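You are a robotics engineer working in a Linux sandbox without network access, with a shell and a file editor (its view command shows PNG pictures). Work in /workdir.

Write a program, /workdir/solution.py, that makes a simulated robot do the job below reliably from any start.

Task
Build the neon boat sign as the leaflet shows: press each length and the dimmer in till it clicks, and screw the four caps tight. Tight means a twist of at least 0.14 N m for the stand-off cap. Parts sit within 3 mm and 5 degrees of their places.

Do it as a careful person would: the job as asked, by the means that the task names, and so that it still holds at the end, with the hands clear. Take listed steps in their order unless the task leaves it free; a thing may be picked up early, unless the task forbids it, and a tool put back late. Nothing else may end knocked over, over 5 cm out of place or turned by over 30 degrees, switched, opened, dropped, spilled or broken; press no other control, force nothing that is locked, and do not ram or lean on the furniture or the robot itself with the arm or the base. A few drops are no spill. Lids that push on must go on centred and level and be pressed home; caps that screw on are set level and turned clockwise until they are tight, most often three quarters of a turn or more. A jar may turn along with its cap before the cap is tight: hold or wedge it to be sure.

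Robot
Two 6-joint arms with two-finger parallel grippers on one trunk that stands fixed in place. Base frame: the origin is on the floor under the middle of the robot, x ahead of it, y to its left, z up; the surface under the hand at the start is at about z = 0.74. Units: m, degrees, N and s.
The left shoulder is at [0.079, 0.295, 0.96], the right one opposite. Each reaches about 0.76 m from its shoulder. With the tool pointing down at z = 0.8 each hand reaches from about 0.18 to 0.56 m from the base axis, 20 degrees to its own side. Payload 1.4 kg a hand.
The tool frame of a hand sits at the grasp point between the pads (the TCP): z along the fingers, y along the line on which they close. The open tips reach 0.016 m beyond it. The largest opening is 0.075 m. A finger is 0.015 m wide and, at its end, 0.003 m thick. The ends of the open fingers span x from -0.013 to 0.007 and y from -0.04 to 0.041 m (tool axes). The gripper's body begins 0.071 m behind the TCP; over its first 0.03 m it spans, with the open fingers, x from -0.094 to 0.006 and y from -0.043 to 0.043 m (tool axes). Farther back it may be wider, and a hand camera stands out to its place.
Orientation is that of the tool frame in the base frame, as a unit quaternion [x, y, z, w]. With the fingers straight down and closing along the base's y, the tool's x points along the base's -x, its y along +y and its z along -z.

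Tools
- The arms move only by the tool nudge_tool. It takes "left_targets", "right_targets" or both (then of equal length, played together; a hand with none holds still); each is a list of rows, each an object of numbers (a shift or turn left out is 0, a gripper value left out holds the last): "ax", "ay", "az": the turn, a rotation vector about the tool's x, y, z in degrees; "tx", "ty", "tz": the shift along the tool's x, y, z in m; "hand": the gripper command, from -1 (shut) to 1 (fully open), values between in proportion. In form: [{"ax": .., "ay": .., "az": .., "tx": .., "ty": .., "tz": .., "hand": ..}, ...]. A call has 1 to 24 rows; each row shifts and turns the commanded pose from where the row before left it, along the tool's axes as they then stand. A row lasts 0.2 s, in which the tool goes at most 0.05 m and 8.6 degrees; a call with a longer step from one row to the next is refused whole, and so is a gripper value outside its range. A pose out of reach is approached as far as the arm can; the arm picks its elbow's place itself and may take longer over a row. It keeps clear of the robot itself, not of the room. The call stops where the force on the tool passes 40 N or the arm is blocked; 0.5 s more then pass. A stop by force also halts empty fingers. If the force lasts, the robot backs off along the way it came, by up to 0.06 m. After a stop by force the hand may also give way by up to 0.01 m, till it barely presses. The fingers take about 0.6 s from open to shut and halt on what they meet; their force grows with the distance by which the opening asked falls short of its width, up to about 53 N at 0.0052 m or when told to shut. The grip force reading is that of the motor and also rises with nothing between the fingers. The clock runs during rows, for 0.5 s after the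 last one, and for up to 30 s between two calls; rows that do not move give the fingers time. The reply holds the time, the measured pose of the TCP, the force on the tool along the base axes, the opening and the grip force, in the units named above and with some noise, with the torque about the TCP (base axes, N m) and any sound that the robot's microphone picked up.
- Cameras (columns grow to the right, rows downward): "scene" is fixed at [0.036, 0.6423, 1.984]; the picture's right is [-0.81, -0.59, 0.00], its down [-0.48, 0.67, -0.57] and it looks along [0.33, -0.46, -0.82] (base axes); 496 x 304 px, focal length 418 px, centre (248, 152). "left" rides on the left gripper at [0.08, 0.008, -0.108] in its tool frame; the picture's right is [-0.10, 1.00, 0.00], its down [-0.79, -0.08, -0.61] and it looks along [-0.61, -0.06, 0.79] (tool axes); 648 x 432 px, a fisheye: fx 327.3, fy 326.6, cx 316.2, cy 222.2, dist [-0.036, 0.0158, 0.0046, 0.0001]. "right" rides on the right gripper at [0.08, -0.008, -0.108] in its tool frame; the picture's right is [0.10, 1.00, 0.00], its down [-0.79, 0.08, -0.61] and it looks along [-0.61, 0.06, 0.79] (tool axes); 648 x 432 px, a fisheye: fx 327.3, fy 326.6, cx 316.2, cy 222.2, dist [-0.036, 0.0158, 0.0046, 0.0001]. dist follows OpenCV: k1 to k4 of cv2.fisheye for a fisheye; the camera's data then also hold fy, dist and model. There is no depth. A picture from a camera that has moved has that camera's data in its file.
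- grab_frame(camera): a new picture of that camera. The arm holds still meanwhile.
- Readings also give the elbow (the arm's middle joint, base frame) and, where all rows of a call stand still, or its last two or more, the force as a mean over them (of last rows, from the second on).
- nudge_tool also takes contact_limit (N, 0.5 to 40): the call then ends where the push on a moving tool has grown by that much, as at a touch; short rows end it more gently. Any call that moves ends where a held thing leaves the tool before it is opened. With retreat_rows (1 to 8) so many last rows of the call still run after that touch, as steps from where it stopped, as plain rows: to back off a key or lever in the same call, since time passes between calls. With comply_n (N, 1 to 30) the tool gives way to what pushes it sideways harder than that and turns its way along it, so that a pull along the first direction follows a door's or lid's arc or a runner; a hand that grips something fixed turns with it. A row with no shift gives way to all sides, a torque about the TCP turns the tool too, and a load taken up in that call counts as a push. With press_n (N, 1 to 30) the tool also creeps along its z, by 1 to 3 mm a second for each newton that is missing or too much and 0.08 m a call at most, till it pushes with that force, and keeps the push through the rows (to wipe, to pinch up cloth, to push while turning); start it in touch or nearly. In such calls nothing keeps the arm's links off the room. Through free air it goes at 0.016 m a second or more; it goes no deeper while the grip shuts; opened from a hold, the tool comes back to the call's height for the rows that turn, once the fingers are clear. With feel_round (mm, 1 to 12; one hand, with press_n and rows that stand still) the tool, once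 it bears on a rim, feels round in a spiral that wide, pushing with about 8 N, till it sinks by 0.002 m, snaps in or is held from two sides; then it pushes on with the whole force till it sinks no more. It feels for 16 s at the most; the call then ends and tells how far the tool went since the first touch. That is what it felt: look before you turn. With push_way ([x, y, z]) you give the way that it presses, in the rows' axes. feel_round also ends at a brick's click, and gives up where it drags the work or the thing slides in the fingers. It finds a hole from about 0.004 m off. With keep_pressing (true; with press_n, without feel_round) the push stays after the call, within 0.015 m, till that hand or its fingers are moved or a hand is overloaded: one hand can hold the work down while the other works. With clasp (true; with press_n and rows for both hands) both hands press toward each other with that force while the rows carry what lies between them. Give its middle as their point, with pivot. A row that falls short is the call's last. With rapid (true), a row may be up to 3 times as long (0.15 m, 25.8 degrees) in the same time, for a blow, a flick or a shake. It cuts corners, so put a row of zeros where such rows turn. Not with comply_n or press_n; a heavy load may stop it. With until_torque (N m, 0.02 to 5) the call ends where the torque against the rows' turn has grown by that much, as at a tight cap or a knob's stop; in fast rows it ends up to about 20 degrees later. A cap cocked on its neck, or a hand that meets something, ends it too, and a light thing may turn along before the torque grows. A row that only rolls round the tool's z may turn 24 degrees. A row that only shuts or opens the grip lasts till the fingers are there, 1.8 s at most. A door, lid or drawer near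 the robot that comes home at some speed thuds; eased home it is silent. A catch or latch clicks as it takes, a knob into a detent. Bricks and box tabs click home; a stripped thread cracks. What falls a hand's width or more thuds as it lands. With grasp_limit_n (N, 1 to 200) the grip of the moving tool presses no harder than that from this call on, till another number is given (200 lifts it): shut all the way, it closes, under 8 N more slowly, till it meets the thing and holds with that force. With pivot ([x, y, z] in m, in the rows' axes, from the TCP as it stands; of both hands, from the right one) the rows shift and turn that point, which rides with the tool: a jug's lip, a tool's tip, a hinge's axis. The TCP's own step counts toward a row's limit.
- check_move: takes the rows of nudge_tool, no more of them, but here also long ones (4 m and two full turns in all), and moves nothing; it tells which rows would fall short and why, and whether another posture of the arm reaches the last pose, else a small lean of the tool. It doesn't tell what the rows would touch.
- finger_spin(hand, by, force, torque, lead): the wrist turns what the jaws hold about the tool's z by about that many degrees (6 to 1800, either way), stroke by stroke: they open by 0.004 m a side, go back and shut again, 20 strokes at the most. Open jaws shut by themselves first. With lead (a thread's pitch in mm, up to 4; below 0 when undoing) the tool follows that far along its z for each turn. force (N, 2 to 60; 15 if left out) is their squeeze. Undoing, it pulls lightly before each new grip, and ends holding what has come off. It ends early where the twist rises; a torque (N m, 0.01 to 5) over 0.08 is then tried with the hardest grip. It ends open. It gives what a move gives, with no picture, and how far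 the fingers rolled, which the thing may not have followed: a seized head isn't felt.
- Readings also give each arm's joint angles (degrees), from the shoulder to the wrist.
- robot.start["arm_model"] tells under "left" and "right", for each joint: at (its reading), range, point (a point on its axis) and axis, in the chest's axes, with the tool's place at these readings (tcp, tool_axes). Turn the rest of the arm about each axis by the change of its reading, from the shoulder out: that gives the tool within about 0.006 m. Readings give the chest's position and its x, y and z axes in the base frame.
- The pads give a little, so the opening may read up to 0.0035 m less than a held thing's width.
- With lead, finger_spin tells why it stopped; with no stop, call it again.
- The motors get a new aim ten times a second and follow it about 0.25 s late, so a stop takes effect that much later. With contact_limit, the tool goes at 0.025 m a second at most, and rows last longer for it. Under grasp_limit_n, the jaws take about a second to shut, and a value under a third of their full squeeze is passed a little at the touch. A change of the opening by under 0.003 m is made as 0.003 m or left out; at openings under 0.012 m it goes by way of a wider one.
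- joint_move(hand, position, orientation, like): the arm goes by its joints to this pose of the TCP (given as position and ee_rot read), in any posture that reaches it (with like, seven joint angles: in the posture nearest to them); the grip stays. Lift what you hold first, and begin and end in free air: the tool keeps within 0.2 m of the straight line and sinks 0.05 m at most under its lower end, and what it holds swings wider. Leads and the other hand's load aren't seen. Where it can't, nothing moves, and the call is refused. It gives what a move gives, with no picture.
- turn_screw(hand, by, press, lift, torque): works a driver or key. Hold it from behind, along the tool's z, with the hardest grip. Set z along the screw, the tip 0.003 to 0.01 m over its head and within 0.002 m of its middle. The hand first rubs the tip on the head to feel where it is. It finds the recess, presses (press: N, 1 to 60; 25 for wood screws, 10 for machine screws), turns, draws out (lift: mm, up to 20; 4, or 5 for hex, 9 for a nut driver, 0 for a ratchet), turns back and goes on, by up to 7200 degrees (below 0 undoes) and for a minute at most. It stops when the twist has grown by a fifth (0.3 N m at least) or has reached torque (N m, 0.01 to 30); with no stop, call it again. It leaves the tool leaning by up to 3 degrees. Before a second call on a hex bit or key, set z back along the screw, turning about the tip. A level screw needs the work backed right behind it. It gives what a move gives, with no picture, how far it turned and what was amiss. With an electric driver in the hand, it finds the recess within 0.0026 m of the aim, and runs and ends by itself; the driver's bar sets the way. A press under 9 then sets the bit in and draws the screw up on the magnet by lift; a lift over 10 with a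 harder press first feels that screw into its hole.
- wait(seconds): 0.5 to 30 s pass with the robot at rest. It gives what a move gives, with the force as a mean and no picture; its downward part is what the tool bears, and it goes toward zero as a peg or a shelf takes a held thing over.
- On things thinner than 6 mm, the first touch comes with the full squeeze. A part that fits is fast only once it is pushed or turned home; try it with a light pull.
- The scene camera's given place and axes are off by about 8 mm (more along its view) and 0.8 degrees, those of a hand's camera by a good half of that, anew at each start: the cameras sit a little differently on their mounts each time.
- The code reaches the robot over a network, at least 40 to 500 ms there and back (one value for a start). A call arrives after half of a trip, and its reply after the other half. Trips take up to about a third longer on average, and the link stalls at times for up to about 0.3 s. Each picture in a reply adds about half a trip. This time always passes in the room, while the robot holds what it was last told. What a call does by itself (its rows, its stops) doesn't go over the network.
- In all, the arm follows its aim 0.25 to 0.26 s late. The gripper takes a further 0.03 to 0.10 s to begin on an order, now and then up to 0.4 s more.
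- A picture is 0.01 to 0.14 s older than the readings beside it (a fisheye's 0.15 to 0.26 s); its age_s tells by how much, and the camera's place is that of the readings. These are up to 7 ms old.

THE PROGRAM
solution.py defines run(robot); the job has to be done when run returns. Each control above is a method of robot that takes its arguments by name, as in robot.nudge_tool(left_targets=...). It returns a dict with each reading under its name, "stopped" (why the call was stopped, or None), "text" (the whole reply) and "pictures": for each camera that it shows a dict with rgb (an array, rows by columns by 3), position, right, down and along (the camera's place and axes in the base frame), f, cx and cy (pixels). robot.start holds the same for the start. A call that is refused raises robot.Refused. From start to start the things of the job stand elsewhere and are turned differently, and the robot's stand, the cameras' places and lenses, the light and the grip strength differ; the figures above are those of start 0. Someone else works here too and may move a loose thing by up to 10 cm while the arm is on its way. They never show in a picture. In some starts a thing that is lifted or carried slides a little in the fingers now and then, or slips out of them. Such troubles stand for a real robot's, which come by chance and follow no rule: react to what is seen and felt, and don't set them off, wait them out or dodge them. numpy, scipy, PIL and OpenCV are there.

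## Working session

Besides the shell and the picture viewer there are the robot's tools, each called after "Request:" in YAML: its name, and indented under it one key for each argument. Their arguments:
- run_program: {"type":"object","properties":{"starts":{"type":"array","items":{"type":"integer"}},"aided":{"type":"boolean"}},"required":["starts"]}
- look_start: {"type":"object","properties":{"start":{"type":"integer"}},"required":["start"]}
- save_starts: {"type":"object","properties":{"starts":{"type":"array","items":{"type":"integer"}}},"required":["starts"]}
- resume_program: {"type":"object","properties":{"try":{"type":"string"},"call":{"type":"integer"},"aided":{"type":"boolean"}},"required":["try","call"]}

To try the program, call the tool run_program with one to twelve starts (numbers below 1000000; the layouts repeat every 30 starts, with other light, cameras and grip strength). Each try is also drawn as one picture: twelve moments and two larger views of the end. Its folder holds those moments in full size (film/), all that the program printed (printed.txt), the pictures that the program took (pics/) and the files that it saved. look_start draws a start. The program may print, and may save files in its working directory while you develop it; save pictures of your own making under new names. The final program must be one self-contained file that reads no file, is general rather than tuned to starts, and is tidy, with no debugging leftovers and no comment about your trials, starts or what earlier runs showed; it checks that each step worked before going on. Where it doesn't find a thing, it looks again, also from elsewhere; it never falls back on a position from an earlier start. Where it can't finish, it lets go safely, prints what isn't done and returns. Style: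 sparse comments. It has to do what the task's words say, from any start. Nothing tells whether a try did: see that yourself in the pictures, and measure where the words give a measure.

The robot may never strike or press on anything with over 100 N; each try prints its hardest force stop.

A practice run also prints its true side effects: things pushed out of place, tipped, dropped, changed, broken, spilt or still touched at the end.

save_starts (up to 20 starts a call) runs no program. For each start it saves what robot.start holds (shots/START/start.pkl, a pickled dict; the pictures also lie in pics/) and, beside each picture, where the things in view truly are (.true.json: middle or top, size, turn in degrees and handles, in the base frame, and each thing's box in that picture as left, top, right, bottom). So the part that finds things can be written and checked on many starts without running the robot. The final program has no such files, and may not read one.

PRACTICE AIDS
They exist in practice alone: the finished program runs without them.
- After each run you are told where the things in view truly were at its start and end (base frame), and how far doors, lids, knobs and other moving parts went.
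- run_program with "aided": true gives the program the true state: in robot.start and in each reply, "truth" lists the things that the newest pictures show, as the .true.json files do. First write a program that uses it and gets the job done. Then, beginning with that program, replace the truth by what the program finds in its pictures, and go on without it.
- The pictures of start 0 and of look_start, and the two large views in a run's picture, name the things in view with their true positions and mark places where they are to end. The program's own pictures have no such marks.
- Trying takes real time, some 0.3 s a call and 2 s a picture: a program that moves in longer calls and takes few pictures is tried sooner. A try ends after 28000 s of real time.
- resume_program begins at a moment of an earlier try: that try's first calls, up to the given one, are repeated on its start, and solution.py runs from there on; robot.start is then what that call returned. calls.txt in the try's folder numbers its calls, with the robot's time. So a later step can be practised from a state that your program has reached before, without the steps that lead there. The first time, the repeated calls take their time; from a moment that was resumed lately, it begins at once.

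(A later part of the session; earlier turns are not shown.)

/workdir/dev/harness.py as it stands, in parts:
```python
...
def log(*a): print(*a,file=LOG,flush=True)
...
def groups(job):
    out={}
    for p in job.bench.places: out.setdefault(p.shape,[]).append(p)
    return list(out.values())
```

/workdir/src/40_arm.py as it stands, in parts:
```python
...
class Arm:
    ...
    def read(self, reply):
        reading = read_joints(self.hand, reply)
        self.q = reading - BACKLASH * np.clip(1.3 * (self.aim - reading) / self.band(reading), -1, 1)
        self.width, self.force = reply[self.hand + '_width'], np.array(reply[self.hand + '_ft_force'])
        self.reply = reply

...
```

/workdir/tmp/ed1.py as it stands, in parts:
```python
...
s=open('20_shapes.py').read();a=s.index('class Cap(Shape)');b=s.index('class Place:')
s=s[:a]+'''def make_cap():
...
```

Request:
run_program:
  starts: [11,17,4,7,0,13,22,26,19,8,3,21]
  aided: true

```text
start 11: the program ran to its end; ended at 612 s after 447 calls; force stops 0; side effects: none; picture: runs/029_start11/film.png
truly, at the start (base frame, m): sign backboard middle [0.532, 0.013, 0.758], turned -93.0 degrees; neon wave middle [0.337, -0.063, 0.748], turned 98.0 degrees; neon wave middle [0.414, -0.366, 0.748], turned -168.0 degrees; neon hull middle [0.344, 0.318, 0.748], turned -72.0 degrees; neon deck line middle [0.595, 0.47, 0.746], turned -99.0 degrees; neon mast middle [0.391, 0.546, 0.746], turned 47.0 degrees; neon pennant middle [0.509, 0.419, 0.746], turned -112.0 degrees; neon mainsail middle [0.689, 0.314, 0.748], turned -60.0 degrees; neon jib middle [0.538, 0.315, 0.748], turned 92.0 degrees; neon sun middle [0.641, -0.235, 0.748], turned -173.0 degrees; neon horizon middle [0.361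, -0.261, 0.746], turned -156.0 degrees; long neon gleam middle [0.338, 0.095, 0.746], turned -84.0 degrees; short neon gleam middle [0.449, 0.444, 0.746], turned -31.0 degrees; neon gull middle [0.55, -0.456, 0.748], turned 79.0 degrees; neon gull middle [0.6, -0.38, 0.748], turned -117.0 degrees; dimmer middle [0.433, 0.31, 0.75], turned -174.0 degrees
truly, at the end (base frame, m): sign backboard middle [0.532, 0.013, 0.758], turned -93.0 degrees; neon wave middle [0.337, -0.063, 0.748], turned 98.0 degrees; neon wave middle [0.414, -0.366, 0.748], turned -168.0 degrees; neon hull middle [0.344, 0.318, 0.748], turned -72.0 degrees; neon deck line middle [0.345, 0.455, 0.748], turned 122.0 degrees; neon mast middle [0.42, 0.494, 0.748], turned -120.0 degrees; neon pennant middle [0.646, 0.031, 0.776], turned 87.0 degrees; neon sun middle [0.641, -0.235, 0.748], turned -173.0 degrees; neon horizon middle [0.362, -0.267, 0.748], turned -156.0 degrees; long neon gleam middle [0.347, 0.096, 0.748], turned -85.0 degrees; short neon gleam middle [0.338, -0.185, 0.748], turned -61.0 degrees; neon gull middle [0.55, -0.456, 0.748], turned 79.0 degrees; neon gull middle [0.6, -0.38, 0.748], turned -117.0 degrees; stand-off cap middle [0.537, -0.266, 0.746], turned -97.0 degrees; stand-off cap middle [0.725, -0.448, 0.746], turned 55.0 degrees; stand-off cap middle [0.482, -0.283, 0.746], turned 42.0 degrees

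start 17: the program ran to its end; ended at 625 s after 392 calls; force stops 0; side effects: none; picture: runs/029_start17/film.png
truly, at the start (base frame, m): sign backboard middle [0.509, -0.038, 0.758], turned -89.0 degrees; neon wave middle [0.318, -0.305, 0.748], turned -90.0 degrees; neon wave middle [0.383, -0.335, 0.748], turned -79.0 degrees; neon hull middle [0.339, 0.254, 0.748], turned -91.0 degrees; neon deck line middle [0.712, 0.185, 0.746], turned -117.0 degrees; neon mast middle [0.404, 0.28, 0.748], turned 19.0 degrees; neon pennant middle [0.396, 0.419, 0.746], turned 157.0 degrees; neon mainsail middle [0.543, 0.219, 0.748], turned -12.0 degrees; neon jib middle [0.589, 0.431, 0.748], turned 94.0 degrees; neon sun middle [0.615, -0.337, 0.748], turned -56.0 degrees; neon horizon middle [0.707, -0.46, 0.746], turned 121.0 degrees; long neon gleam middle [0.461, 0.437, 0.746], turned -60.0 degrees; short neon gleam middle [0.539, 0.356, 0.746], turned 49.0 degrees; neon gull middle [0.418, -0.557, 0.748], turned -135.0 degrees; neon gull middle [0.474, -0.428, 0.748], turned 61.0 degrees; dimmer middle [0.481, 0.335, 0.75], turned -176.0 degrees
truly, at the end (base frame, m): sign backboard middle [0.509, -0.038, 0.758], turned -89.0 degrees; neon wave middle [0.318, -0.305, 0.748], turned -90.0 degrees; neon wave middle [0.383, -0.335, 0.748], turned -79.0 degrees; neon hull middle [0.339, 0.254, 0.748], turned -91.0 degrees; neon deck line middle [0.375, 0.485, 0.748], turned -90.0 degrees; neon mast middle [0.404, 0.28, 0.748], turned 19.0 degrees; neon mainsail middle [0.543, 0.219, 0.748], turned -12.0 degrees; neon jib middle [0.589, 0.431, 0.748], turned 94.0 degrees; neon sun middle [0.615, -0.337, 0.748], turned -56.0 degrees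; neon horizon middle [0.707, -0.46, 0.746], turned 121.0 degrees; long neon gleam middle [0.329, -0.055, 0.748], turned -91.0 degrees; short neon gleam middle [0.531, 0.361, 0.748], turned 50.0 degrees; neon gull middle [0.418, -0.557, 0.748], turned -135.0 degrees; neon gull middle [0.474, -0.428, 0.748], turned 61.0 degrees; dimmer middle [0.481, 0.335, 0.75], turned -176.0 degrees; stand-off cap middle [0.519, -0.266, 0.746], turned -162.0 degrees

start 4: the program ran to its end; ended at 612 s after 378 calls; force stops 0; side effects: none; picture: runs/029_start4/film.png
truly, at the start (base frame, m): sign backboard middle [0.499, -0.045, 0.758], turned -92.0 degrees; neon wave middle [0.326, -0.534, 0.748], turned 94.0 degrees; neon wave middle [0.358, -0.364, 0.748], turned -55.0 degrees; neon hull middle [0.343, 0.287, 0.748], turned -83.0 degrees; neon deck line middle [0.508, 0.257, 0.746], turned 81.0 degrees; neon mast middle [0.404, 0.236, 0.748], turned 2.0 degrees; neon pennant middle [0.402, 0.423, 0.746], turned 83.0 degrees; neon mainsail middle [0.607, 0.462, 0.748], turned -36.0 degrees; neon jib middle [0.642, 0.233, 0.748], turned -10.0 degrees; neon sun middle [0.722, -0.385, 0.748], turned -69.0 degrees; neon horizon middle [0.542, -0.493, 0.746], turned 179.0 degrees; long neon gleam middle [0.511, 0.422, 0.746], turned 106.0 degrees; short neon gleam middle [0.325, 0.464, 0.746], turned 143.0 degrees; neon gull middle [0.311, -0.177, 0.748], turned -66.0 degrees; neon gull middle [0.423, -0.571, 0.748], turned -137.0 degrees; dimmer middle [0.449, 0.483, 0.75], turned -49.0 degrees
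truly, at the end (base frame, m): sign backboard middle [0.499, -0.045, 0.758], turned -92.0 degrees; neon wave middle [0.326, -0.534, 0.748], turned 94.0 degrees; neon wave middle [0.359, -0.363, 0.748], turned -54.0 degrees; neon hull middle [0.343, 0.287, 0.748], turned -83.0 degrees; neon deck line middle [0.461, 0.016, 0.776], turned -93.0 degrees; neon mast middle [0.404, 0.236, 0.748], turned 2.0 degrees; neon mainsail middle [0.608, 0.462, 0.748], turned -37.0 degrees; neon jib middle [0.642, 0.233, 0.748], turned -10.0 degrees; neon sun middle [0.722, -0.385, 0.748], turned -69.0 degrees; neon horizon middle [0.371, -0.465, 0.748], turned 150.0 degrees; long neon gleam middle [0.501, 0.419, 0.748], turned 108.0 degrees; short neon gleam middle [0.318, 0.455, 0.748], turned 144.0 degrees; neon gull middle [0.311, -0.177, 0.748], turned -66.0 degrees; neon gull middle [0.423, -0.571, 0.748], turned -137.0 degrees; dimmer middle [0.449, 0.483, 0.75], turned -49.0 degrees; stand-off cap middle [0.581, -0.38, 0.746], turned -102.0 degrees

start 7: the program ran to its end; ended at 360 s after 242 calls; force stops 0; side effects: none; picture: runs/029_start7/film.png
truly, at the start (base frame, m): sign backboard middle [0.499, -0.05, 0.758], turned -90.0 degrees; neon wave middle [0.362, -0.345, 0.748], turned -83.0 degrees; neon wave middle [0.597, -0.412, 0.748], turned -172.0 degrees; neon hull middle [0.36, 0.275, 0.748], turned 71.0 degrees; neon deck line middle [0.324, -0.057, 0.746], turned 81.0 degrees; neon mast middle [0.54, 0.443, 0.746], turned 79.0 degrees; neon pennant middle [0.389, 0.49, 0.746], turned 61.0 degrees; neon mainsail middle [0.531, 0.209, 0.748], turned -85.0 degrees; neon jib middle [0.544, 0.327, 0.748], turned -6.0 degrees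; neon sun middle [0.464, -0.382, 0.748], turned -117.0 degrees; neon horizon middle [0.342, -0.555, 0.746], turned -128.0 degrees; long neon gleam middle [0.653, 0.174, 0.746], turned -157.0 degrees; short neon gleam middle [0.373, 0.414, 0.746], turned 63.0 degrees; neon gull middle [0.371, -0.455, 0.748], turned 24.0 degrees; neon gull middle [0.515, -0.485, 0.748], turned -25.0 degrees; dimmer middle [0.674, 0.374, 0.75], turned 94.0 degrees
truly, at the end (base frame, m): sign backboard middle [0.499, -0.05, 0.758], turned -90.0 degrees; neon wave middle [0.362, -0.345, 0.748], turned -83.0 degrees; neon wave middle [0.597, -0.412, 0.748], turned -172.0 degrees; neon hull middle [0.36, 0.275, 0.748], turned 71.0 degrees; neon deck line middle [0.459, 0.011, 0.776], turned 89.0 degrees; neon mast middle [0.537, 0.432, 0.748], turned -101.0 degrees; neon mainsail middle [0.531, 0.209, 0.748], turned -85.0 degrees; neon jib middle [0.544, 0.327, 0.748], turned -6.0 degrees; neon sun middle [0.464, -0.382, 0.748], turned -117.0 degrees; neon horizon middle [0.341, -0.61, 0.746], turned -129.0 degrees; long neon gleam middle [0.302, -0.05, 0.748], turned 89.0 degrees; short neon gleam middle [0.363, 0.417, 0.748], turned 63.0 degrees; neon gull middle [0.371, -0.455, 0.748], turned 24.0 degrees; neon gull middle [0.515, -0.485, 0.748], turned -25.0 degrees; dimmer middle [0.674, 0.374, 0.75], turned 94.0 degrees; stand-off cap middle [0.591, -0.342, 0.746], turned 13.0 degrees

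start 0: the program ran to its end; ended at 654 s after 374 calls; force stops 0; side effects: none; picture: runs/029_start0/film.png
truly, at the start (base frame, m): sign backboard middle [0.495, -0.05, 0.758], turned -90.0 degrees; neon wave middle [0.399, -0.376, 0.748], turned -92.0 degrees; neon wave middle [0.662, -0.372, 0.748], turned 89.0 degrees; neon hull middle [0.308, 0.091, 0.748], turned -84.0 degrees; neon deck line middle [0.458, 0.213, 0.746], turned -102.0 degrees; neon mast middle [0.41, 0.268, 0.748], turned 5.0 degrees; neon pennant middle [0.743, 0.376, 0.746], turned 158.0 degrees; neon mainsail middle [0.554, 0.204, 0.748], turned -88.0 degrees; neon jib middle [0.534, 0.327, 0.748], turned -88.0 degrees; neon sun middle [0.605, -0.577, 0.748], turned 45.0 degrees; neon horizon middle [0.397, -0.584, 0.746], turned 77.0 degrees; long neon gleam middle [0.649, 0.191, 0.746], turned 115.0 degrees; short neon gleam middle [0.553, 0.428, 0.746], turned 7.0 degrees; neon gull middle [0.455, -0.283, 0.748], turned -98.0 degrees; neon gull middle [0.517, -0.362, 0.748], turned 102.0 degrees; dimmer middle [0.337, 0.258, 0.75], turned 63.0 degrees
truly, at the end (base frame, m): sign backboard middle [0.495, -0.05, 0.758], turned -90.0 degrees; neon wave middle [0.399, -0.376, 0.748], turned -92.0 degrees; neon wave middle [0.662, -0.372, 0.748], turned 89.0 degrees; neon hull middle [0.308, 0.091, 0.748], turned -84.0 degrees; neon deck line middle [0.464, 0.212, 0.748], turned -100.0 degrees; neon mast middle [0.394, 0.268, 0.746], turned -178.0 degrees; neon pennant middle [0.608, -0.025, 0.776], turned 91.0 degrees; neon mainsail middle [0.554, 0.204, 0.748], turned -88.0 degrees; neon jib middle [0.534, 0.327, 0.748], turned -88.0 degrees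; neon sun middle [0.605, -0.577, 0.748], turned 45.0 degrees; neon horizon middle [0.386, -0.582, 0.748], turned 76.0 degrees; long neon gleam middle [0.638, 0.186, 0.748], turned 114.0 degrees; short neon gleam middle [0.552, 0.437, 0.748], turned 9.0 degrees; neon gull middle [0.455, -0.283, 0.748], turned -98.0 degrees; neon gull middle [0.517, -0.362, 0.748], turned 102.0 degrees; stand-off cap middle [0.495, -0.427, 0.746], turned 114.0 degrees

start 13: the program ran to its end; ended at 490 s after 307 calls; force stops 0; side effects: none; picture: runs/029_start13/film.png
truly, at the start (base frame, m): sign backboard middle [0.495, -0.05, 0.758], turned -90.0 degrees; neon wave middle [0.346, -0.315, 0.748], turned -95.0 degrees; neon wave middle [0.392, -0.362, 0.748], turned -91.0 degrees; neon hull middle [0.312, 0.249, 0.748], turned -116.0 degrees; neon deck line middle [0.465, 0.206, 0.748], turned -121.0 degrees; neon mast middle [0.406, 0.226, 0.748], turned -3.0 degrees; neon pennant middle [0.383, 0.398, 0.746], turned 30.0 degrees; neon mainsail middle [0.585, 0.186, 0.748], turned -94.0 degrees; neon jib middle [0.5, 0.413, 0.748], turned 161.0 degrees; neon sun middle [0.635, -0.371, 0.748], turned 177.0 degrees; neon horizon middle [0.441, -0.337, 0.748], turned -82.0 degrees; long neon gleam middle [0.678, 0.344, 0.746], turned -168.0 degrees; short neon gleam middle [0.319, 0.101, 0.746], turned -140.0 degrees; neon gull middle [0.608, -0.274, 0.748], turned -9.0 degrees; neon gull middle [0.531, -0.418, 0.748], turned 129.0 degrees; dimmer middle [0.554, 0.268, 0.75], turned 46.0 degrees
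truly, at the end (base frame, m): sign backboard middle [0.495, -0.05, 0.758], turned -90.0 degrees; neon wave middle [0.346, -0.315, 0.748], turned -95.0 degrees; neon wave middle [0.392, -0.362, 0.748], turned -91.0 degrees; neon hull middle [0.312, 0.249, 0.748], turned -116.0 degrees; neon deck line middle [0.454, 0.01, 0.776], turned 90.0 degrees; neon mast middle [0.406, 0.226, 0.748], turned -3.0 degrees; neon pennant middle [0.611, -0.021, 0.78], turned -100.0 degrees; neon mainsail middle [0.585, 0.186, 0.748], turned -94.0 degrees; neon jib middle [0.5, 0.413, 0.748], turned 161.0 degrees; neon sun middle [0.635, -0.371, 0.748], turned 177.0 degrees; neon horizon middle [0.441, -0.337, 0.748], turned -82.0 degrees; long neon gleam middle [0.29, -0.025, 0.748], turned 90.0 degrees; short neon gleam middle [0.326, 0.092, 0.748], turned -143.0 degrees; neon gull middle [0.608, -0.274, 0.748], turned -9.0 degrees; neon gull middle [0.531, -0.418, 0.748], turned 129.0 degrees; dimmer middle [0.554, 0.268, 0.75], turned 46.0 degrees

start 22: the program ran to its end; ended at 295 s after 184 calls; force stops 0; side effects: none; picture: runs/029_start22/film.png
truly, at the start (base frame, m): sign backboard middle [0.514, -0.169, 0.758], turned -91.0 degrees; neon wave middle [0.328, -0.461, 0.748], turned -101.0 degrees; neon wave middle [0.607, -0.603, 0.748], turned -81.0 degrees; neon hull middle [0.394, 0.185, 0.748], turned -100.0 degrees; neon deck line middle [0.46, 0.113, 0.748], turned -83.0 degrees; neon mast middle [0.462, 0.332, 0.746], turned -173.0 degrees; neon pennant middle [0.739, 0.147, 0.746], turned -131.0 degrees; neon mainsail middle [0.544, 0.122, 0.748], turned -90.0 degrees; neon jib middle [0.649, 0.333, 0.748], turned 179.0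 degrees; neon sun middle [0.451, -0.454, 0.748], turned -120.0 degrees; neon horizon middle [0.686, -0.481, 0.746], turned -5.0 degrees; long neon gleam middle [0.657, 0.156, 0.746], turned 4.0 degrees; short neon gleam middle [0.401, 0.325, 0.746], turned 74.0 degrees; neon gull middle [0.421, -0.712, 0.748], turned -137.0 degrees; neon gull middle [0.402, -0.555, 0.748], turned 2.0 degrees; dimmer middle [0.555, 0.263, 0.75], turned 32.0 degrees
truly, at the end (base frame, m): sign backboard middle [0.514, -0.169, 0.758], turned -91.0 degrees; neon wave middle [0.328, -0.461, 0.748], turned -101.0 degrees; neon wave middle [0.607, -0.603, 0.748], turned -81.0 degrees; neon hull middle [0.394, 0.185, 0.748], turned -100.0 degrees; neon deck line middle [0.46, 0.113, 0.748], turned -83.0 degrees; neon mast middle [0.467, 0.332, 0.748], turned 4.0 degrees; neon pennant middle [0.743, 0.144, 0.746], turned -131.0 degrees; neon mainsail middle [0.544, 0.122, 0.748], turned -90.0 degrees; neon jib middle [0.649, 0.333, 0.748], turned 179.0 degrees; neon sun middle [0.451, -0.454, 0.748], turned -120.0 degrees; neon horizon middle [0.686, -0.481, 0.746], turned -5.0 degrees; long neon gleam middle [0.657, 0.156, 0.746], turned 4.0 degrees; short neon gleam middle [0.388, 0.329, 0.748], turned 74.0 degrees; neon gull middle [0.421, -0.712, 0.748], turned -137.0 degrees; neon gull middle [0.402, -0.555, 0.748], turned 2.0 degrees; dimmer middle [0.603, 0.206, 0.75], turned 33.0 degrees

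start 26: the program ran to its end; ended at 654 s after 329 calls; force stops 0; side effects: none; picture: runs/029_start26/film.png
truly, at the start (base frame, m): sign backboard middle [0.495, -0.1, 0.758], turned -90.0 degrees; neon wave middle [0.513, -0.384, 0.748], turned -106.0 degrees; neon wave middle [0.323, -0.132, 0.748], turned -88.0 degrees; neon hull middle [0.356, 0.184, 0.748], turned -91.0 degrees; neon deck line middle [0.545, 0.432, 0.746], turned 90.0 degrees; neon mast middle [0.451, 0.207, 0.746], turned 169.0 degrees; neon pennant middle [0.324, 0.023, 0.746], turned 16.0 degrees; neon mainsail middle [0.55, 0.14, 0.748], turned -98.0 degrees; neon jib middle [0.547, 0.266, 0.748], turned 115.0 degrees; neon sun middle [0.408, -0.364, 0.748], turned 93.0 degrees; neon horizon middle [0.68, -0.401, 0.746], turned 47.0 degrees; long neon gleam middle [0.713, 0.261, 0.746], turned 85.0 degrees; short neon gleam middle [0.421, 0.363, 0.746], turned 166.0 degrees; neon gull middle [0.356, -0.47, 0.748], turned -51.0 degrees; neon gull middle [0.368, -0.58, 0.748], turned -170.0 degrees; dimmer middle [0.661, 0.05, 0.75], turned -4.0 degrees
truly, at the end (base frame, m): sign backboard middle [0.495, -0.1, 0.758], turned -90.0 degrees; neon wave middle [0.513, -0.384, 0.748], turned -106.0 degrees; neon wave middle [0.323, -0.132, 0.748], turned -88.0 degrees; neon hull middle [0.356, 0.184, 0.748], turned -91.0 degrees; neon deck line middle [0.545, 0.432, 0.746], turned 90.0 degrees; neon mast middle [0.451, 0.207, 0.746], turned 169.0 degrees; neon pennant middle [0.324, 0.023, 0.746], turned 16.0 degrees; neon mainsail middle [0.55, 0.14, 0.748], turned -98.0 degrees; neon jib middle [0.547, 0.266, 0.748], turned 115.0 degrees; neon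 sun middle [0.408, -0.364, 0.748], turned 93.0 degrees; neon horizon middle [0.68, -0.401, 0.746], turned 47.0 degrees; long neon gleam middle [0.445, -0.208, 0.776], turned -90.0 degrees; short neon gleam middle [0.421, 0.363, 0.746], turned 166.0 degrees; neon gull middle [0.356, -0.47, 0.748], turned -51.0 degrees; neon gull middle [0.368, -0.58, 0.748], turned -170.0 degrees; dimmer middle [0.661, 0.05, 0.75], turned -4.0 degrees

start 19: the program ran to its end; ended at 404 s after 255 calls; force stops 0; side effects: none; picture: runs/029_start19/film.png
truly, at the start (base frame, m): sign backboard middle [0.485, -0.16, 0.758], turned -88.0 degrees; neon wave middle [0.326, -0.42, 0.748], turned -113.0 degrees; neon wave middle [0.395, -0.452, 0.748], turned -94.0 degrees; neon hull middle [0.339, 0.17, 0.748], turned -77.0 degrees; neon deck line middle [0.446, 0.248, 0.746], turned 170.0 degrees; neon mast middle [0.411, 0.142, 0.748], turned 10.0 degrees; neon pennant middle [0.415, 0.33, 0.746], turned 150.0 degrees; neon mainsail middle [0.505, 0.09, 0.748], turned -76.0 degrees; neon jib middle [0.586, 0.397, 0.748], turned -34.0 degrees; neon sun middle [0.476, -0.457, 0.748], turned -121.0 degrees; neon horizon middle [0.744, -0.476, 0.746], turned -139.0 degrees; long neon gleam middle [0.546, 0.245, 0.746], turned 101.0 degrees; short neon gleam middle [0.34, 0.348, 0.746], turned -56.0 degrees; neon gull middle [0.541, -0.623, 0.748], turned 104.0 degrees; neon gull middle [0.368, -0.558, 0.748], turned 89.0 degrees; dimmer middle [0.607, 0.291, 0.75], turned -87.0 degrees
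truly, at the end (base frame, m): sign backboard middle [0.485, -0.16, 0.758], turned -88.0 degrees; neon wave middle [0.326, -0.42, 0.748], turned -113.0 degrees; neon wave middle [0.395, -0.452, 0.748], turned -94.0 degrees; neon hull middle [0.339, 0.17, 0.748], turned -77.0 degrees; neon deck line middle [0.443, 0.24, 0.748], turned 170.0 degrees; neon mast middle [0.411, 0.142, 0.748], turned 10.0 degrees; neon pennant middle [0.409, 0.322, 0.748], turned 151.0 degrees; neon mainsail middle [0.505, 0.09, 0.748], turned -76.0 degrees; neon jib middle [0.586, 0.397, 0.748], turned -34.0 degrees; neon sun middle [0.476, -0.457, 0.748], turned -121.0 degrees; neon horizon middle [0.757, -0.492, 0.746], turned -142.0 degrees; long neon gleam middle [0.536, 0.244, 0.748], turned 101.0 degrees; short neon gleam middle [0.345, 0.351, 0.748], turned -56.0 degrees; neon gull middle [0.541, -0.623, 0.748], turned 104.0 degrees; neon gull middle [0.368, -0.558, 0.748], turned 89.0 degrees; dimmer middle [0.607, 0.291, 0.75], turned -87.0 degrees

start 8: the program ran to its end; ended at 413 s after 284 calls; force stops 0; side effects: none; picture: runs/029_start8/film.png
truly, at the start (base frame, m): sign backboard middle [0.395, -0.1, 0.758], turned -90.0 degrees; neon wave middle [0.318, -0.559, 0.748], turned -25.0 degrees; neon wave middle [0.257, -0.355, 0.748], turned -121.0 degrees; neon hull middle [0.239, 0.232, 0.748], turned -76.0 degrees; neon deck line middle [0.561, 0.128, 0.746], turned -150.0 degrees; neon mast middle [0.223, -0.053, 0.746], turned 7.0 degrees; neon pennant middle [0.244, 0.467, 0.746], turned -1.0 degrees; neon mainsail middle [0.409, 0.141, 0.748], turned -96.0 degrees; neon jib middle [0.597, 0.311, 0.748], turned -115.0 degrees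; neon sun middle [0.408, -0.35, 0.748], turned 92.0 degrees; neon horizon middle [0.571, -0.422, 0.746], turned 166.0 degrees; long neon gleam middle [0.469, 0.3, 0.746], turned -25.0 degrees; short neon gleam middle [0.305, 0.138, 0.746], turned 80.0 degrees; neon gull middle [0.453, -0.517, 0.748], turned 179.0 degrees; neon gull middle [0.692, -0.49, 0.748], turned -101.0 degrees; dimmer middle [0.391, 0.351, 0.75], turned 30.0 degrees
truly, at the end (base frame, m): sign backboard middle [0.395, -0.1, 0.758], turned -90.0 degrees; neon wave middle [0.287, -0.03, 0.776], turned 90.0 degrees; neon wave middle [0.287, -0.17, 0.776], turned -90.0 degrees; neon hull middle [0.239, 0.232, 0.748], turned -76.0 degrees; neon deck line middle [0.411, 0.241, 0.748], turned 153.0 degrees; neon mast middle [0.284, 0.271, 0.748], turned -178.0 degrees; neon pennant middle [0.244, 0.473, 0.748], turned 0.0 degrees; neon mainsail middle [0.409, 0.141, 0.748], turned -96.0 degrees; neon jib middle [0.597, 0.311, 0.748], turned -115.0 degrees; neon sun middle [0.408, -0.35, 0.748], turned 92.0 degrees; neon horizon middle [0.57, -0.431, 0.748], turned 166.0 degrees; long neon gleam middle [0.471, 0.308, 0.748], turned -25.0 degrees; short neon gleam middle [0.305, 0.138, 0.746], turned 80.0 degrees; neon gull middle [0.453, -0.517, 0.748], turned 179.0 degrees; neon gull middle [0.692, -0.49, 0.748], turned -101.0 degrees; dimmer middle [0.391, 0.351, 0.75], turned 30.0 degrees

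start 3: the program ran to its end; ended at 308 s after 193 calls; force stops 0; side effects: none; picture: runs/029_start3/film.png
truly, at the start (base frame, m): sign backboard middle [0.412, -0.203, 0.758], turned -92.0 degrees; neon wave middle [0.219, -0.389, 0.748], turned 97.0 degrees; neon wave middle [0.311, -0.489, 0.748], turned -106.0 degrees; neon hull middle [0.251, 0.13, 0.748], turned -86.0 degrees; neon deck line middle [0.553, 0.2, 0.746], turned 25.0 degrees; neon mast middle [0.311, 0.115, 0.748], turned -4.0 degrees; neon pennant middle [0.307, 0.285, 0.746], turned 29.0 degrees; neon mainsail middle [0.41, 0.055, 0.748], turned -87.0 degrees; neon jib middle [0.608, 0.074, 0.748], turned 1.0 degrees; neon sun middle [0.401, -0.475, 0.748], turned -66.0 degrees; neon horizon middle [0.322, -0.646, 0.746], turned -22.0 degrees; long neon gleam middle [0.515, 0.295, 0.746], turned -53.0 degrees; short neon gleam middle [0.423, 0.251, 0.746], turned 123.0 degrees; neon gull middle [0.216, -0.572, 0.748], turned -145.0 degrees; neon gull middle [0.429, -0.604, 0.748], turned 108.0 degrees; dimmer middle [0.36, 0.264, 0.75], turned -176.0 degrees
truly, at the end (base frame, m): sign backboard middle [0.412, -0.203, 0.758], turned -92.0 degrees; neon wave middle [0.219, -0.389, 0.748], turned 97.0 degrees; neon wave middle [0.311, -0.489, 0.748], turned -106.0 degrees; neon hull middle [0.251, 0.13, 0.748], turned -86.0 degrees; neon deck line middle [0.548, 0.209, 0.748], turned 24.0 degrees; neon mast middle [0.311, 0.115, 0.748], turned -4.0 degrees; neon pennant middle [0.3, 0.294, 0.748], turned 31.0 degrees; neon mainsail middle [0.448, -0.201, 0.776], turned -92.0 degrees; neon jib middle [0.608, 0.074, 0.748], turned 1.0 degrees; neon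 sun middle [0.401, -0.475, 0.748], turned -66.0 degrees; neon horizon middle [0.326, -0.636, 0.748], turned -19.0 degrees; long neon gleam middle [0.519, 0.299, 0.748], turned -53.0 degrees; short neon gleam middle [0.413, 0.246, 0.748], turned 123.0 degrees; neon gull middle [0.216, -0.572, 0.748], turned -145.0 degrees; neon gull middle [0.429, -0.604, 0.748], turned 108.0 degrees; dimmer middle [0.36, 0.264, 0.75], turned -176.0 degrees

start 21: the program ran to its end; ended at 336 s after 195 calls; force stops 0; side effects: none; picture: runs/029_start21/film.png
truly, at the start (base frame, m): sign backboard middle [0.395, 0.1, 0.758], turned -90.0 degrees; neon wave middle [0.27, -0.2, 0.748], turned -126.0 degrees; neon wave middle [0.549, -0.4, 0.748], turned 23.0 degrees; neon hull middle [0.231, 0.406, 0.748], turned -83.0 degrees; neon deck line middle [0.576, 0.086, 0.746], turned 82.0 degrees; neon mast middle [0.33, 0.444, 0.748], turned -3.0 degrees; neon pennant middle [0.372, 0.48, 0.746], turned -55.0 degrees; neon mainsail middle [0.451, 0.349, 0.748], turned -103.0 degrees; neon jib middle [0.587, 0.358, 0.748], turned -53.0 degrees; neon sun middle [0.538, -0.249, 0.748], turned 178.0 degrees; neon horizon middle [0.416, -0.411, 0.746], turned -47.0 degrees; long neon gleam middle [0.45, 0.491, 0.746], turned 135.0 degrees; short neon gleam middle [0.313, 0.336, 0.746], turned 49.0 degrees; neon gull middle [0.447, -0.29, 0.748], turned -52.0 degrees; neon gull middle [0.211, -0.063, 0.748], turned 148.0 degrees; dimmer middle [0.316, 0.574, 0.75], turned -135.0 degrees
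truly, at the end (base frame, m): sign backboard middle [0.395, 0.1, 0.758], turned -90.0 degrees; neon wave middle [0.27, -0.2, 0.748], turned -126.0 degrees; neon wave middle [0.549, -0.4, 0.748], turned 23.0 degrees; neon hull middle [0.335, 0.16, 0.776], turned -90.0 degrees; neon deck line middle [0.561, 0.008, 0.746], turned 81.0 degrees; neon mast middle [0.33, 0.445, 0.748], turned -3.0 degrees; neon pennant middle [0.381, 0.486, 0.748], turned -57.0 degrees; neon mainsail middle [0.451, 0.349, 0.748], turned -103.0 degrees; neon jib middle [0.587, 0.358, 0.748], turned -53.0 degrees; neon sun middle [0.538, -0.249, 0.748], turned 178.0 degrees; neon horizon middle [0.418, -0.407, 0.748], turned -48.0 degrees; short neon gleam middle [0.305, 0.341, 0.748], turned 45.0 degrees; neon gull middle [0.447, -0.29, 0.748], turned -52.0 degrees; neon gull middle [0.211, -0.063, 0.748], turned 148.0 degrees; dimmer middle [0.316, 0.574, 0.75], turned -135.0 degrees; stand-off cap middle [0.603, -0.317, 0.746], turned 55.0 degrees
```

```bash
cd /workdir; cat > tmp/rs.py <<'EOF'
import glob,re,sys
tot={}
for f in sorted(glob.glob('/workdir/runs/%s_*/log.txt'%sys.argv[1])):
    L=open(f).read().splitlines()
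    for i,l in enumerate(L):
        if 'ROLLVAR' not in l: continue
        seg=[]
        for k in L[i+1:]:
            if k.startswith('MOVE') or 'ROLLVAR' in k: break
            seg.append(k)
        ok=any('ROLLED' in k for k in seg);v=l.split()[1]
        tot.setdefault(v,[]).append(ok)
        rs=[re.match(r'  RS (\w+) pic (\d+) w (\S+) part dy (\S+) dz (\S+) tilt (\S+) tip y (\S+) z (\S+) Fy (\S+) Fz (\S+)',k) for k in seg]
        rs=[m.groups() for m in rs if m]
        if len(sys.argv)>2 and (not ok or sys.argv[2]=='all'):
            print(f.split('/')[3][9:],l[10:],'OK' if ok else 'no','pic',rs[1][1] if len(rs)>1 else '','|',' '.join('%s/%s(%s,%s)'%(r[3],r[5].split('.')[0],r[6],r[7]) for r in rs[1:-1]),'end',rs[-1][3]+'/'+rs[-1][5] if rs else '')
print({v:(sum(o),len(o)) for v,o in tot.items()})
EOF
python3 tmp/rs.py 029 no
```

```text
0 1 pennant left pitch 0 roll 8 no pic 62 | 0/90(6.0,10.3) 1/77(8.3,10.4) 4/59(12.1,10.1) 0/90(14.8,2.4) 0/90(17.7,1.2) 0/90(21.2,-0.5) 0/90(23.3,-1.2) 0/90(24.0,-1.1) end 0/90
0 0 deck line left pitch 0 roll 8 no pic 92 | 0/90(7.6,12.4) 0/90(17.4,1.3) end 0/90
11 0 deck line left pitch -24 roll 0 no pic 66 | 0/90(3.8,12.5) 1/90(19.3,0.9) end 1/90
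11 1 deck line left pitch 0 roll 8 no pic 77 | 0/90(4.8,12.7) 0/90(4.7,12.5) 0/90(4.6,12.7) 0/90(4.9,12.7) 0/89(5.3,12.5) 1/86(6.4,12.5) 1/80(8.2,12.7) 3/75(9.3,12.4) end 1/90
11 2 deck line left pitch -24 roll 8 no pic 89 | 0/90(5.2,11.6) 2/76(8.5,11.2) end 0/90
11 1 mast left pitch 0 roll 8 no pic 106 | 0/90(3.0,12.4) 0/90(3.3,12.3) 0/90(2.9,12.4) 0/90(3.4,12.7) 0/90(3.8,12.6) 1/90(4.2,12.3) 1/87(5.1,12.5) 1/85(6.3,12.2) end 1/90
11 2 mast left pitch 0 roll -8 no pic 118 | 0/90(3.0,11.5) 1/90(4.6,11.2) end 1/90
13 1 pennant left pitch 0 roll -8 no pic 27 | 0/90(5.3,9.7) 1/82(7.4,9.5) 3/72(9.5,9.4) 6/51(13.5,8.7) 0/90(18.1,2.7) 0/90(21.2,1.5) 0/90(25.1,-0.8) 0/90(28.9,-1.7) end 0/90
13 2 pennant left pitch -24 roll -8 no pic 39 | 0/90(5.6,10.9) 0/90(30.4,0.8) end 0/90
13 0 pennant right pitch 0 roll 8 no pic 50 | 0/90(6.2,10.6) 0/90(22.1,-0.9) end 0/90
17 1 long gleam left pitch 0 roll -8 no pic  |  end 
17 2 long gleam left pitch 0 roll 8 no pic  |  end 
21 0 short gleam left pitch 0 roll -8 no pic  |  end 
22 2 short gleam left pitch 0 roll -8 no pic  |  end 
3 2 horizon right pitch 0 roll -8 no pic 51 | 0/90(3.6,13.5) 3/74(9.1,13.0) end 1/90
4 1 pennant left pitch 0 roll -8 no pic 27 | 0/90(5.5,10.1) 0/87(7.1,10.0) 1/78(9.1,9.9) 3/67(11.4,9.9) 5/48(15.1,8.8) -0/90(21.8,3.0) -0/90(26.9,1.4) -0/90(30.8,0.2) end -0/90
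4 1 horizon right pitch -24 roll 8 no pic 77 | 0/90(5.8,9.4) 2/73(9.4,9.2) 6/44(15.2,7.9) -0/90(19.2,-1.5) -0/90(19.8,-1.8) -0/90(19.9,-1.7) -0/90(19.9,-1.7) -0/90(19.8,-2.1) end -0/90
4 2 horizon right pitch -12 roll 0 no pic 89 | 0/90(3.6,10.7) 0/90(46.2,4.2) end 0/90
8 2 deck line left pitch -24 roll 0 no pic 48 | 0/90(5.1,11.2) 0/90(44.9,4.6) end 0/90
8 0 horizon right pitch -12 roll 8 no pic 88 | 0/90(5.8,9.1) 0/90(24.0,-2.1) end 0/90
{'0': (17, 22), '1': (17, 24), '2': (16, 24)}
```

```bash
cd /workdir; python3 tmp/rs.py 029 all | grep " 1 " | grep OK | cut -c1-230; grep -h -A10 "ROLLVAR 1 mast" runs/029_start11/log.txt | cut -c1-120;  grep -h -A10 "ROLLVAR 1 pennant" runs/029_start4/log.txt | cut -c1-120
```

```text
0 1 deck line left pitch 0 roll -8 OK pic 98 | 0/90(6.7,11.5) 2/77(9.9,11.5) 7/0(17.1,9.4) 6/0(19.4,3.6) 6/0(22.6,2.3) 6/0(24.5,0.3) 6/0(25.1,0.3) 6/0(25.9,0.3) end 6/0
0 1 short gleam left pitch -12 roll -8 OK pic  |  end 
11 1 horizon right pitch 0 roll 8 OK pic 135 | 0/90(6.0,12.9) 0/84(7.5,12.5) 1/78(9.0,12.6) 6/0(16.2,2.1) 6/0(18.9,1.5) 6/0(18.3,1.5) 6/0(18.5,1.5) 6/0(19.8,1.3) end 6/0
13 1 pennant right pitch -24 roll 8 OK pic 56 | 0/90(5.2,10.5) 1/80(7.0,10.5) 3/68(9.8,10.5) 6/41(16.5,8.8) 6/0(18.8,1.3) 6/0(22.3,0.6) 6/0(25.6,-0.6) 6/0(25.2,-0.7) end 6/0
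17 1 short gleam left pitch -12 roll -8 OK pic  |  end 
19 1 deck line left pitch 0 roll 8 OK pic 60 | 0/90(6.4,12.5) 0/89(6.5,12.3) 2/79(8.5,12.2) 8/0(16.8,1.2) 8/0(16.2,1.0) 8/0(15.9,1.2) 8/0(16.5,0.9) 8/0(16.7,1.3) end 8/0
19 1 short gleam left pitch 0 roll -8 OK pic  |  end 
21 1 horizon right pitch 0 roll -8 OK pic 44 | 0/90(6.0,13.3) 1/74(9.3,12.8) 4/0(13.0,2.3) 4/0(13.0,2.2) 4/0(13.0,2.3) 4/0(13.0,2.0) 4/0(13.7,1.9) 4/0(13.7,1.5) end 4/0
21 1 short gleam left pitch 15 roll -8 OK pic  |  end 
22 1 mast left pitch 0 roll -8 OK pic 50 | 0/90(6.4,11.5) 2/72(10.4,11.2) 5/0(13.4,1.1) 5/0(16.7,0.4) 5/0(19.7,-0.3) 5/0(20.2,-0.3) 5/0(20.7,-0.3) 5/0(21.0,-0.5) end 5/0
3 1 pennant left pitch 0 roll -8 OK pic 39 | 0/90(4.9,11.3) 0/90(6.2,11.1) 0/90(6.0,11.1) 1/86(7.3,11.0) 2/82(8.8,11.0) 3/78(9.9,10.9) 11/0(23.9,1.3) 11/0(28.0,0.0) end 11/0
3 1 long gleam left pitch -12 roll -8 OK pic  |  end 
4 1 long gleam left pitch 0 roll 8 OK pic  |  end 
7 1 pennant left pitch 0 roll -8 OK pic 27 | 0/90(6.1,11.0) 1/89(6.9,10.9) 2/81(8.7,10.8) 3/71(10.8,10.6) 9/0(21.0,-0.4) 9/0(20.9,-0.7) 9/0(21.1,-0.5) 9/0(21.7,-0.4) end 9/0
7 1 long gleam left pitch 0 roll 8 OK pic  |  end 
8 1 mast left pitch 0 roll 0 OK pic 70 | 0/90(5.6,12.9) 0/89(7.7,12.3) 12/0(17.0,6.7) 12/0(19.5,5.9) 12/0(23.0,5.5) 12/0(28.6,4.1) 12/0(32.2,4.1) 12/0(36.7,3.2) end 12/0
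8 1 horizon right pitch -24 roll 8 OK pic 94 | 0/90(5.8,10.2) 0/90(6.2,10.1) -0/86(6.9,9.7) 1/80(8.5,9.6) 3/69(10.4,9.4) 9/0(18.5,-0.8) 9/0(19.2,-1.1) 9/0(19.4,-1.2) end 9/0
  ROLLVAR 1 mast left pitch 0 roll 8
  RS above pic 105 w 13 part dy 0 dz 0 tilt 90 tip y 11.9 z 31.5 Fy 0.8 Fz 2.2
  RS touch pic 106 w 13 part dy 0 dz 0 tilt 90 tip y 3.0 z 12.4 Fy 2.5 Fz 6.8
  RS step pic 107 w 20 part dy 0 dz 0 tilt 90 tip y 3.3 z 12.3 Fy 4.1 Fz 7.6
  RS step pic 108 w 28 part dy 0 dz 0 tilt 90 tip y 2.9 z 12.4 Fy 2.6 Fz 7.0
  RS step pic 109 w 34 part dy 0 dz 0 tilt 90 tip y 3.4 z 12.7 Fy 0.6 Fz 7.1
  RS step pic 110 w 41 part dy 0 dz 0 tilt 90 tip y 3.8 z 12.6 Fy 2.7 Fz 7.5
  RS step pic 111 w 49 part dy 1 dz 0 tilt 90 tip y 4.2 z 12.3 Fy 2.5 Fz 7.4
  RS step pic 112 w 56 part dy 1 dz 0 tilt 87 tip y 5.1 z 12.5 Fy 0.8 Fz 9.0
  RS step pic 113 w 62 part dy 1 dz -0 tilt 85 tip y 6.3 z 12.2 Fy 1.0 Fz 9.5
  ways [38.7, 8.5, 11.0]
  ROLLVAR 1 pennant left pitch 0 roll -8
  RS above pic 26 w 13 part dy 0 dz 0 tilt 90 tip y 9.6 z 31.0 Fy 1.0 Fz 2.9
  RS touch pic 27 w 13 part dy 0 dz 0 tilt 90 tip y 5.5 z 10.1 Fy 4.0 Fz 5.0
  RS step pic 28 w 20 part dy 0 dz 0 tilt 87 tip y 7.1 z 10.0 Fy 2.9 Fz 4.7
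  RS step pic 29 w 27 part dy 1 dz 1 tilt 78 tip y 9.1 z 9.9 Fy 2.2 Fz 6.4
  RS step pic 30 w 34 part dy 3 dz 2 tilt 67 tip y 11.4 z 9.9 Fy 1.7 Fz 5.3
  RS step pic 31 w 41 part dy 5 dz 3 tilt 48 tip y 15.1 z 8.8 Fy 2.8 Fz 7.1
  RS step pic 32 w 48 part dy -0 dz -0 tilt 90 tip y 21.8 z 3.0 Fy 1.7 Fz 3.4
  RS step pic 33 w 56 part dy -0 dz -0 tilt 90 tip y 26.9 z 1.4 Fy -0.3 Fz 3.4
  RS step pic 34 w 63 part dy -0 dz -0 tilt 90 tip y 30.8 z 0.2 Fy 1.6 Fz 2.3
  ways [34.1, 11.0, 14.2]
```

```bash
cd /workdir; for s in 11 17 4 7 0 13 22 26 19 8 3 21; do echo "== $s"; grep -E "^(TROUBLE|LOST|END|TOP)|draw|Traceback|REFUSED" runs/029_start$s/log.txt | grep -v "LOST rolled" | cut -c1-130 | awk '{k=$0; if(k==p){n++} else {if(p!="")print p (n>1?" x" n:""); p=k;n=1}} END{print p}'; done
```

```text
== 11
TROUBLE the pennant does not go into its place 
TOP pennant left poke 0.0 [-5.67 -6.35 30.59] cost 3.3 tilt 47 t 251.0 call 186
TROUBLE the deck line rests on another side than expected  x3
TROUBLE the mast rests on another side than expected  x2
END 612.1 [('pennant', 'seated')]
== 17
TROUBLE the fingers have missed the deck line 
TROUBLE the deck line has moved 
TROUBLE the fingers have missed the deck line 
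TROUBLE the deck line has moved 
TROUBLE the fingers have missed the deck line 
TROUBLE the deck line does not lie where it was seen 
TROUBLE the fingers have missed the deck line 
TROUBLE the board is not where it was 
TOP pennant right poke 0.0 [ 2.98 -5.58 31.27] cost 2.6 tilt 41 t 383.6 call 239
TROUBLE the deck line has moved 
TROUBLE the long gleam rests on another side than expected  x2
END 624.8 [('pennant', 'seated')]
== 4
TROUBLE the pennant rests on another side than expected 
TOP pennant right poke 0.0 [ 3.67 -2.9  31.9 ] cost 2.4 tilt 33 t 210.5 call 140
TROUBLE the pennant does not click 
TOP pennant left poke 0.0 [-4.83 -4.91 31.27] cost 4.1 tilt 41 t 237.9 call 153
TROUBLE the pennant does not click 
TOP pennant right poke 0.0 [ 1.02 -5.58 31.27] cost 6.7 tilt 41 t 267.3 call 167
TROUBLE the pennant does not click 
TOP pennant left poke 0.0 [-2.98 -5.58 31.27] cost 9.0 tilt 41 t 295.5 call 180
TROUBLE the pennant does not click 
TOP pennant right poke 0.0 [ 7.33 -1.94 31.27] cost 11.0 tilt 41 t 321.9 call 192
TROUBLE the pennant does not click 
TOP pennant left poke 0.0 [-10.15  -2.96  29.89] cost 13.3 tilt 52 t 351.1 call 206
TROUBLE the pennant does not click 
TROUBLE the deck line does not lie where it was seen 
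TROUBLE the horizon rests on another side than expected  x2
END 612.0 [('deck line', 'seated'), ('pennant', 'loose')]
== 7
TOP pennant right poke 0.0 [ 6.34 -3.64 31.27] cost 2.5 tilt 41 t 166.8 call 118
TROUBLE the horizon does not lie where it was seen 
END 359.7 [('deck line', 'seated'), ('pennant', 'seated')]
== 0
TROUBLE the board is not where it was  x2
TROUBLE the pennant rests on another side than expected 
TOP pennant right poke 0.0 [ 6.34 -3.64 31.27] cost 2.5 tilt 41 t 456.8 call 260
TROUBLE the deck line rests on another side than expected 
END 653.2 [('pennant', 'seated')]
== 13
TROUBLE the pennant rests on another side than expected  x3
TOP pennant right poke 0.0 [ 3.67 -2.9  31.9 ] cost 2.1 tilt 33 t 259.2 call 180
TROUBLE the pennant does not click 
TOP pennant left poke 0.0 [-4.83 -4.91 31.27] cost 4.1 tilt 41 t 279.4 call 192
TROUBLE the pennant does not click 
TOP pennant right poke 0.0 [ 1.02 -5.58 31.27] cost 6.5 tilt 41 t 305.7 call 204
TROUBLE the pennant does not click 
TOP pennant left poke 0.0 [-6.34 -3.64 31.27] cost 8.8 tilt 41 t 335.7 call 219
TROUBLE the pennant does not click 
END 489.7 [('deck line', 'seated'), ('pennant', 'loose')]
== 22
MOVE pennant left cost 24.9 draw None from [0.74 0.15 0.74] to [-0.03  0.11] hold [ 6.72 -8.17 26.42] tilt 55 t 97.5 call 50
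  draw miss [-3.61 -1.04 11.61  0.24  1.2  -0.03] F [10.4 -2.9 -3.7]
MOVE pennant left cost 25.7 draw None from [0.74 0.15 0.74] to [-0.03  0.11] hold [ 6.72 -8.17 26.42] tilt 55 t 121.6 call 65
TROUBLE the pennant has moved 
MOVE pennant left cost 26.9 draw None from [0.74 0.15 0.74] to [-0.03  0.11] hold [ 6.72 -8.17 26.42] tilt 55 t 135.4 call 74
TROUBLE the pennant does not lie where it was seen 
MOVE pennant left cost 29.3 draw None from [0.74 0.15 0.74] to [-0.03  0.11] hold [ 6.72 -8.17 26.42] tilt 55 t 145.5 call 81
TROUBLE stopped in row 7 (left hand): the arm was blocked; the commanded pose is now the measured one 
MOVE pennant left cost 30.0 draw None from [0.74 0.15 0.74] to [-0.03  0.11] hold [ 6.72 -8.17 26.42] tilt 55 t 158.5 call 88
TROUBLE the pennant does not lie where it was seen 
MOVE pennant left cost 31.9 draw None from [0.74 0.15 0.74] to [-0.03  0.11] hold [ 6.72 -8.17 26.42] tilt 55 t 168.5 call 95
TROUBLE the pennant has moved 
MOVE pennant left cost 33.0 draw None from [0.74 0.15 0.74] to [-0.03  0.11] hold [ 6.72 -8.17 26.42] tilt 55 t 175.1 call 100
TROUBLE the pennant has moved 
MOVE pennant left cost 34.7 draw None from [0.74 0.15 0.74] to [-0.03  0.11] hold [10.72 -8.17 26.42] tilt 55 t 189.8 call 109
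TROUBLE the pennant has moved 
MOVE pennant left cost 25.7 draw None from [0.74 0.15 0.74] to [-0.03  0.11] hold [ 6.72 -8.17 26.42] tilt 55 t 231.9 call 144
TROUBLE the pennant has moved 
MOVE pennant left cost 27.3 draw None from [0.74 0.15 0.74] to [-0.03  0.11] hold [ 6.72 -8.17 26.42] tilt 55 t 246.1 call 153
TROUBLE the pennant does not lie where it was seen 
TROUBLE the short gleam rests on another side than expected 
END 294.9 []
== 26
MOVE long gleam left cost 22.6 draw None from [0.72 0.26 0.74] to [ 0.11 -0.05] hold [-1.27  7.23 27.59] tilt 47 t 115.3 call 55
  draw miss [-4.46  0.02  5.38 -0.03  1.24  0.01] F [12.9 -0.4 -3.4]
MOVE long gleam left cost 22.6 draw None from [0.72 0.26 0.74] to [ 0.11 -0.05] hold [-1.27  7.23 27.59] tilt 47 t 142.2 call 69
  draw miss [-4.36 -0.14  4.99 -0.07  1.12  0.01] F [ 9.6 -0.8 -2.9]
MOVE long gleam left cost 22.5 draw None from [0.71 0.26 0.74] to [ 0.11 -0.05] hold [-1.27  7.23 27.59] tilt 47 t 167.9 call 82
  draw miss [-6.58 -0.64  5.17  0.03  1.34 -0.01] F [ 9.6 -1.5 -3.2]
MOVE long gleam left cost 22.5 draw None from [0.71 0.26 0.74] to [ 0.11 -0.05] hold [-1.27  7.23 27.59] tilt 47 t 195.0 call 96
  draw miss [-4.3   0.33  5.91  0.11  1.14 -0.01] F [11.4 -1.7 -2.8]
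MOVE long gleam left cost 22.5 draw None from [0.71 0.26 0.74] to [ 0.11 -0.05] hold [-1.27  7.23 27.59] tilt 47 t 221.0 call 109
  draw miss [-6.25 -0.64  3.27 -0.04  1.29 -0.07] F [11.2 -2.2 -3.4]
MOVE long gleam left cost 22.5 draw None from [0.71 0.26 0.74] to [ 0.11 -0.05] hold [-1.27  7.23 27.59] tilt 47 t 246.7 call 122
  draw miss [-4.11 -0.46  5.08  0.    1.   -0.12] F [ 8.7  0.  -2.1]
MOVE long gleam left cost 22.5 draw None from [0.71 0.26 0.74] to [ 0.11 -0.05] hold [-1.27  7.23 27.59] tilt 47 t 270.4 call 134
  draw miss [-3.48  0.05  8.05 -0.1   0.64  0.01] F [10.2 -1.1 -2.7]
MOVE long gleam left cost 22.5 draw None from [0.71 0.26 0.74] to [ 0.11 -0.05] hold [-1.27  7.23 27.59] tilt 47 t 298.9 call 149
  draw miss [-2.41 -0.24  8.41  0.14  0.68 -0.13] F [12.  -1.1 -4. ]
MOVE long gleam left cost 22.5 draw None from [0.71 0.26 0.74] to [ 0.11 -0.05] hold [-1.27  7.23 27.59] tilt 47 t 323.7 call 162
  draw miss [-3.89  0.24  7.1  -0.03  0.94 -0.19] F [12.9 -1.4 -3.6]
MOVE long gleam left cost 22.5 draw None from [0.71 0.26 0.74] to [ 0.11 -0.05] hold [-1.27  7.23 27.59] tilt 47 t 349.3 call 175
  draw miss [-1.92  0.26  9.69 -0.05  0.2   0.09] F [10.5 -1.8 -3.3]
MOVE long gleam left cost 22.5 draw None from [0.71 0.26 0.74] to [ 0.11 -0.05] hold [-1.27  7.23 27.59] tilt 47 t 372.8 call 187
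  draw miss [-2.82  0.72  5.99  0.04  0.38 -0.22] F [ 8.3 -0.6 -2.5]
MOVE long gleam left cost 22.5 draw None from [0.71 0.26 0.74] to [ 0.11 -0.05] hold [-1.27  7.23 27.59] tilt 47 t 397.9 call 200
  draw miss [-2.14 -0.33  5.19 -0.04  0.55 -0.09] F [ 8.9 -0.9 -2.7]
MOVE long gleam left cost 22.5 draw None from [0.71 0.26 0.74] to [ 0.11 -0.05] hold [-1.27  7.23 27.59] tilt 47 t 424.0 call 213
  draw miss [-7.56  0.3   2.45 -0.02  1.49  0.01] F [11.3 -0.6 -3.6]
MOVE long gleam left cost 22.5 draw None from [0.71 0.26 0.74] to [ 0.11 -0.05] hold [-1.27  7.23 27.59] tilt 47 t 450.5 call 227
  draw miss [-5.08 -0.76  4.04 -0.04  1.13 -0.07] F [ 9.1 -0.7 -3.1]
MOVE long gleam left cost 22.5 draw None from [0.71 0.26 0.74] to [ 0.11 -0.05] hold [-1.27  7.23 27.59] tilt 47 t 476.4 call 240
  draw miss [-4.13 -0.28  5.34  0.01  0.88 -0.11] F [ 9.  -1.2 -2.7]
MOVE long gleam left cost 22.5 draw None from [0.71 0.26 0.74] to [ 0.11 -0.05] hold [-1.27  7.23 27.59] tilt 47 t 501.7 call 253
  draw miss [-3.17  0.49  8.28  0.19  0.77 -0.08] F [10.9 -0.9 -3.5]
MOVE long gleam left cost 22.5 draw None from [0.71 0.26 0.74] to [ 0.11 -0.05] hold [-1.27  7.23 27.59] tilt 47 t 526.8 call 266
  draw miss [-7.59 -0.02  3.03  0.11  2.15 -0.11] F [12.3 -1.3 -3. ]
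END 653.8 [('long gleam', 'seated')]
== 19
TROUBLE the fingers have missed the horizon 
TROUBLE the horizon has moved 
TROUBLE the horizon does not lie where it was seen 
TROUBLE the fingers have missed the horizon 
TROUBLE the horizon has moved 
TROUBLE the horizon does not lie where it was seen 
TROUBLE the fingers have missed the horizon 
TROUBLE the horizon has moved  x3
TROUBLE the horizon does not lie where it was seen 
END 404.0 []
== 8
TROUBLE the wave has moved 
TROUBLE the wave does not lie where it was seen 
TROUBLE the deck line rests on another side than expected 
TROUBLE the horizon rests on another side than expected 
END 413.1 [('wave', 'seated'), ('wave', 'seated')]
== 3
TROUBLE the horizon rests on another side than expected 
END 307.0 [('mainsail', 'seated')]
== 21
TROUBLE a pose is out of reach 
TROUBLE the deck line does not lie where it was seen 
TROUBLE the short gleam rests on another side than expected 
END 335.5 [('hull', 'seated')]
```

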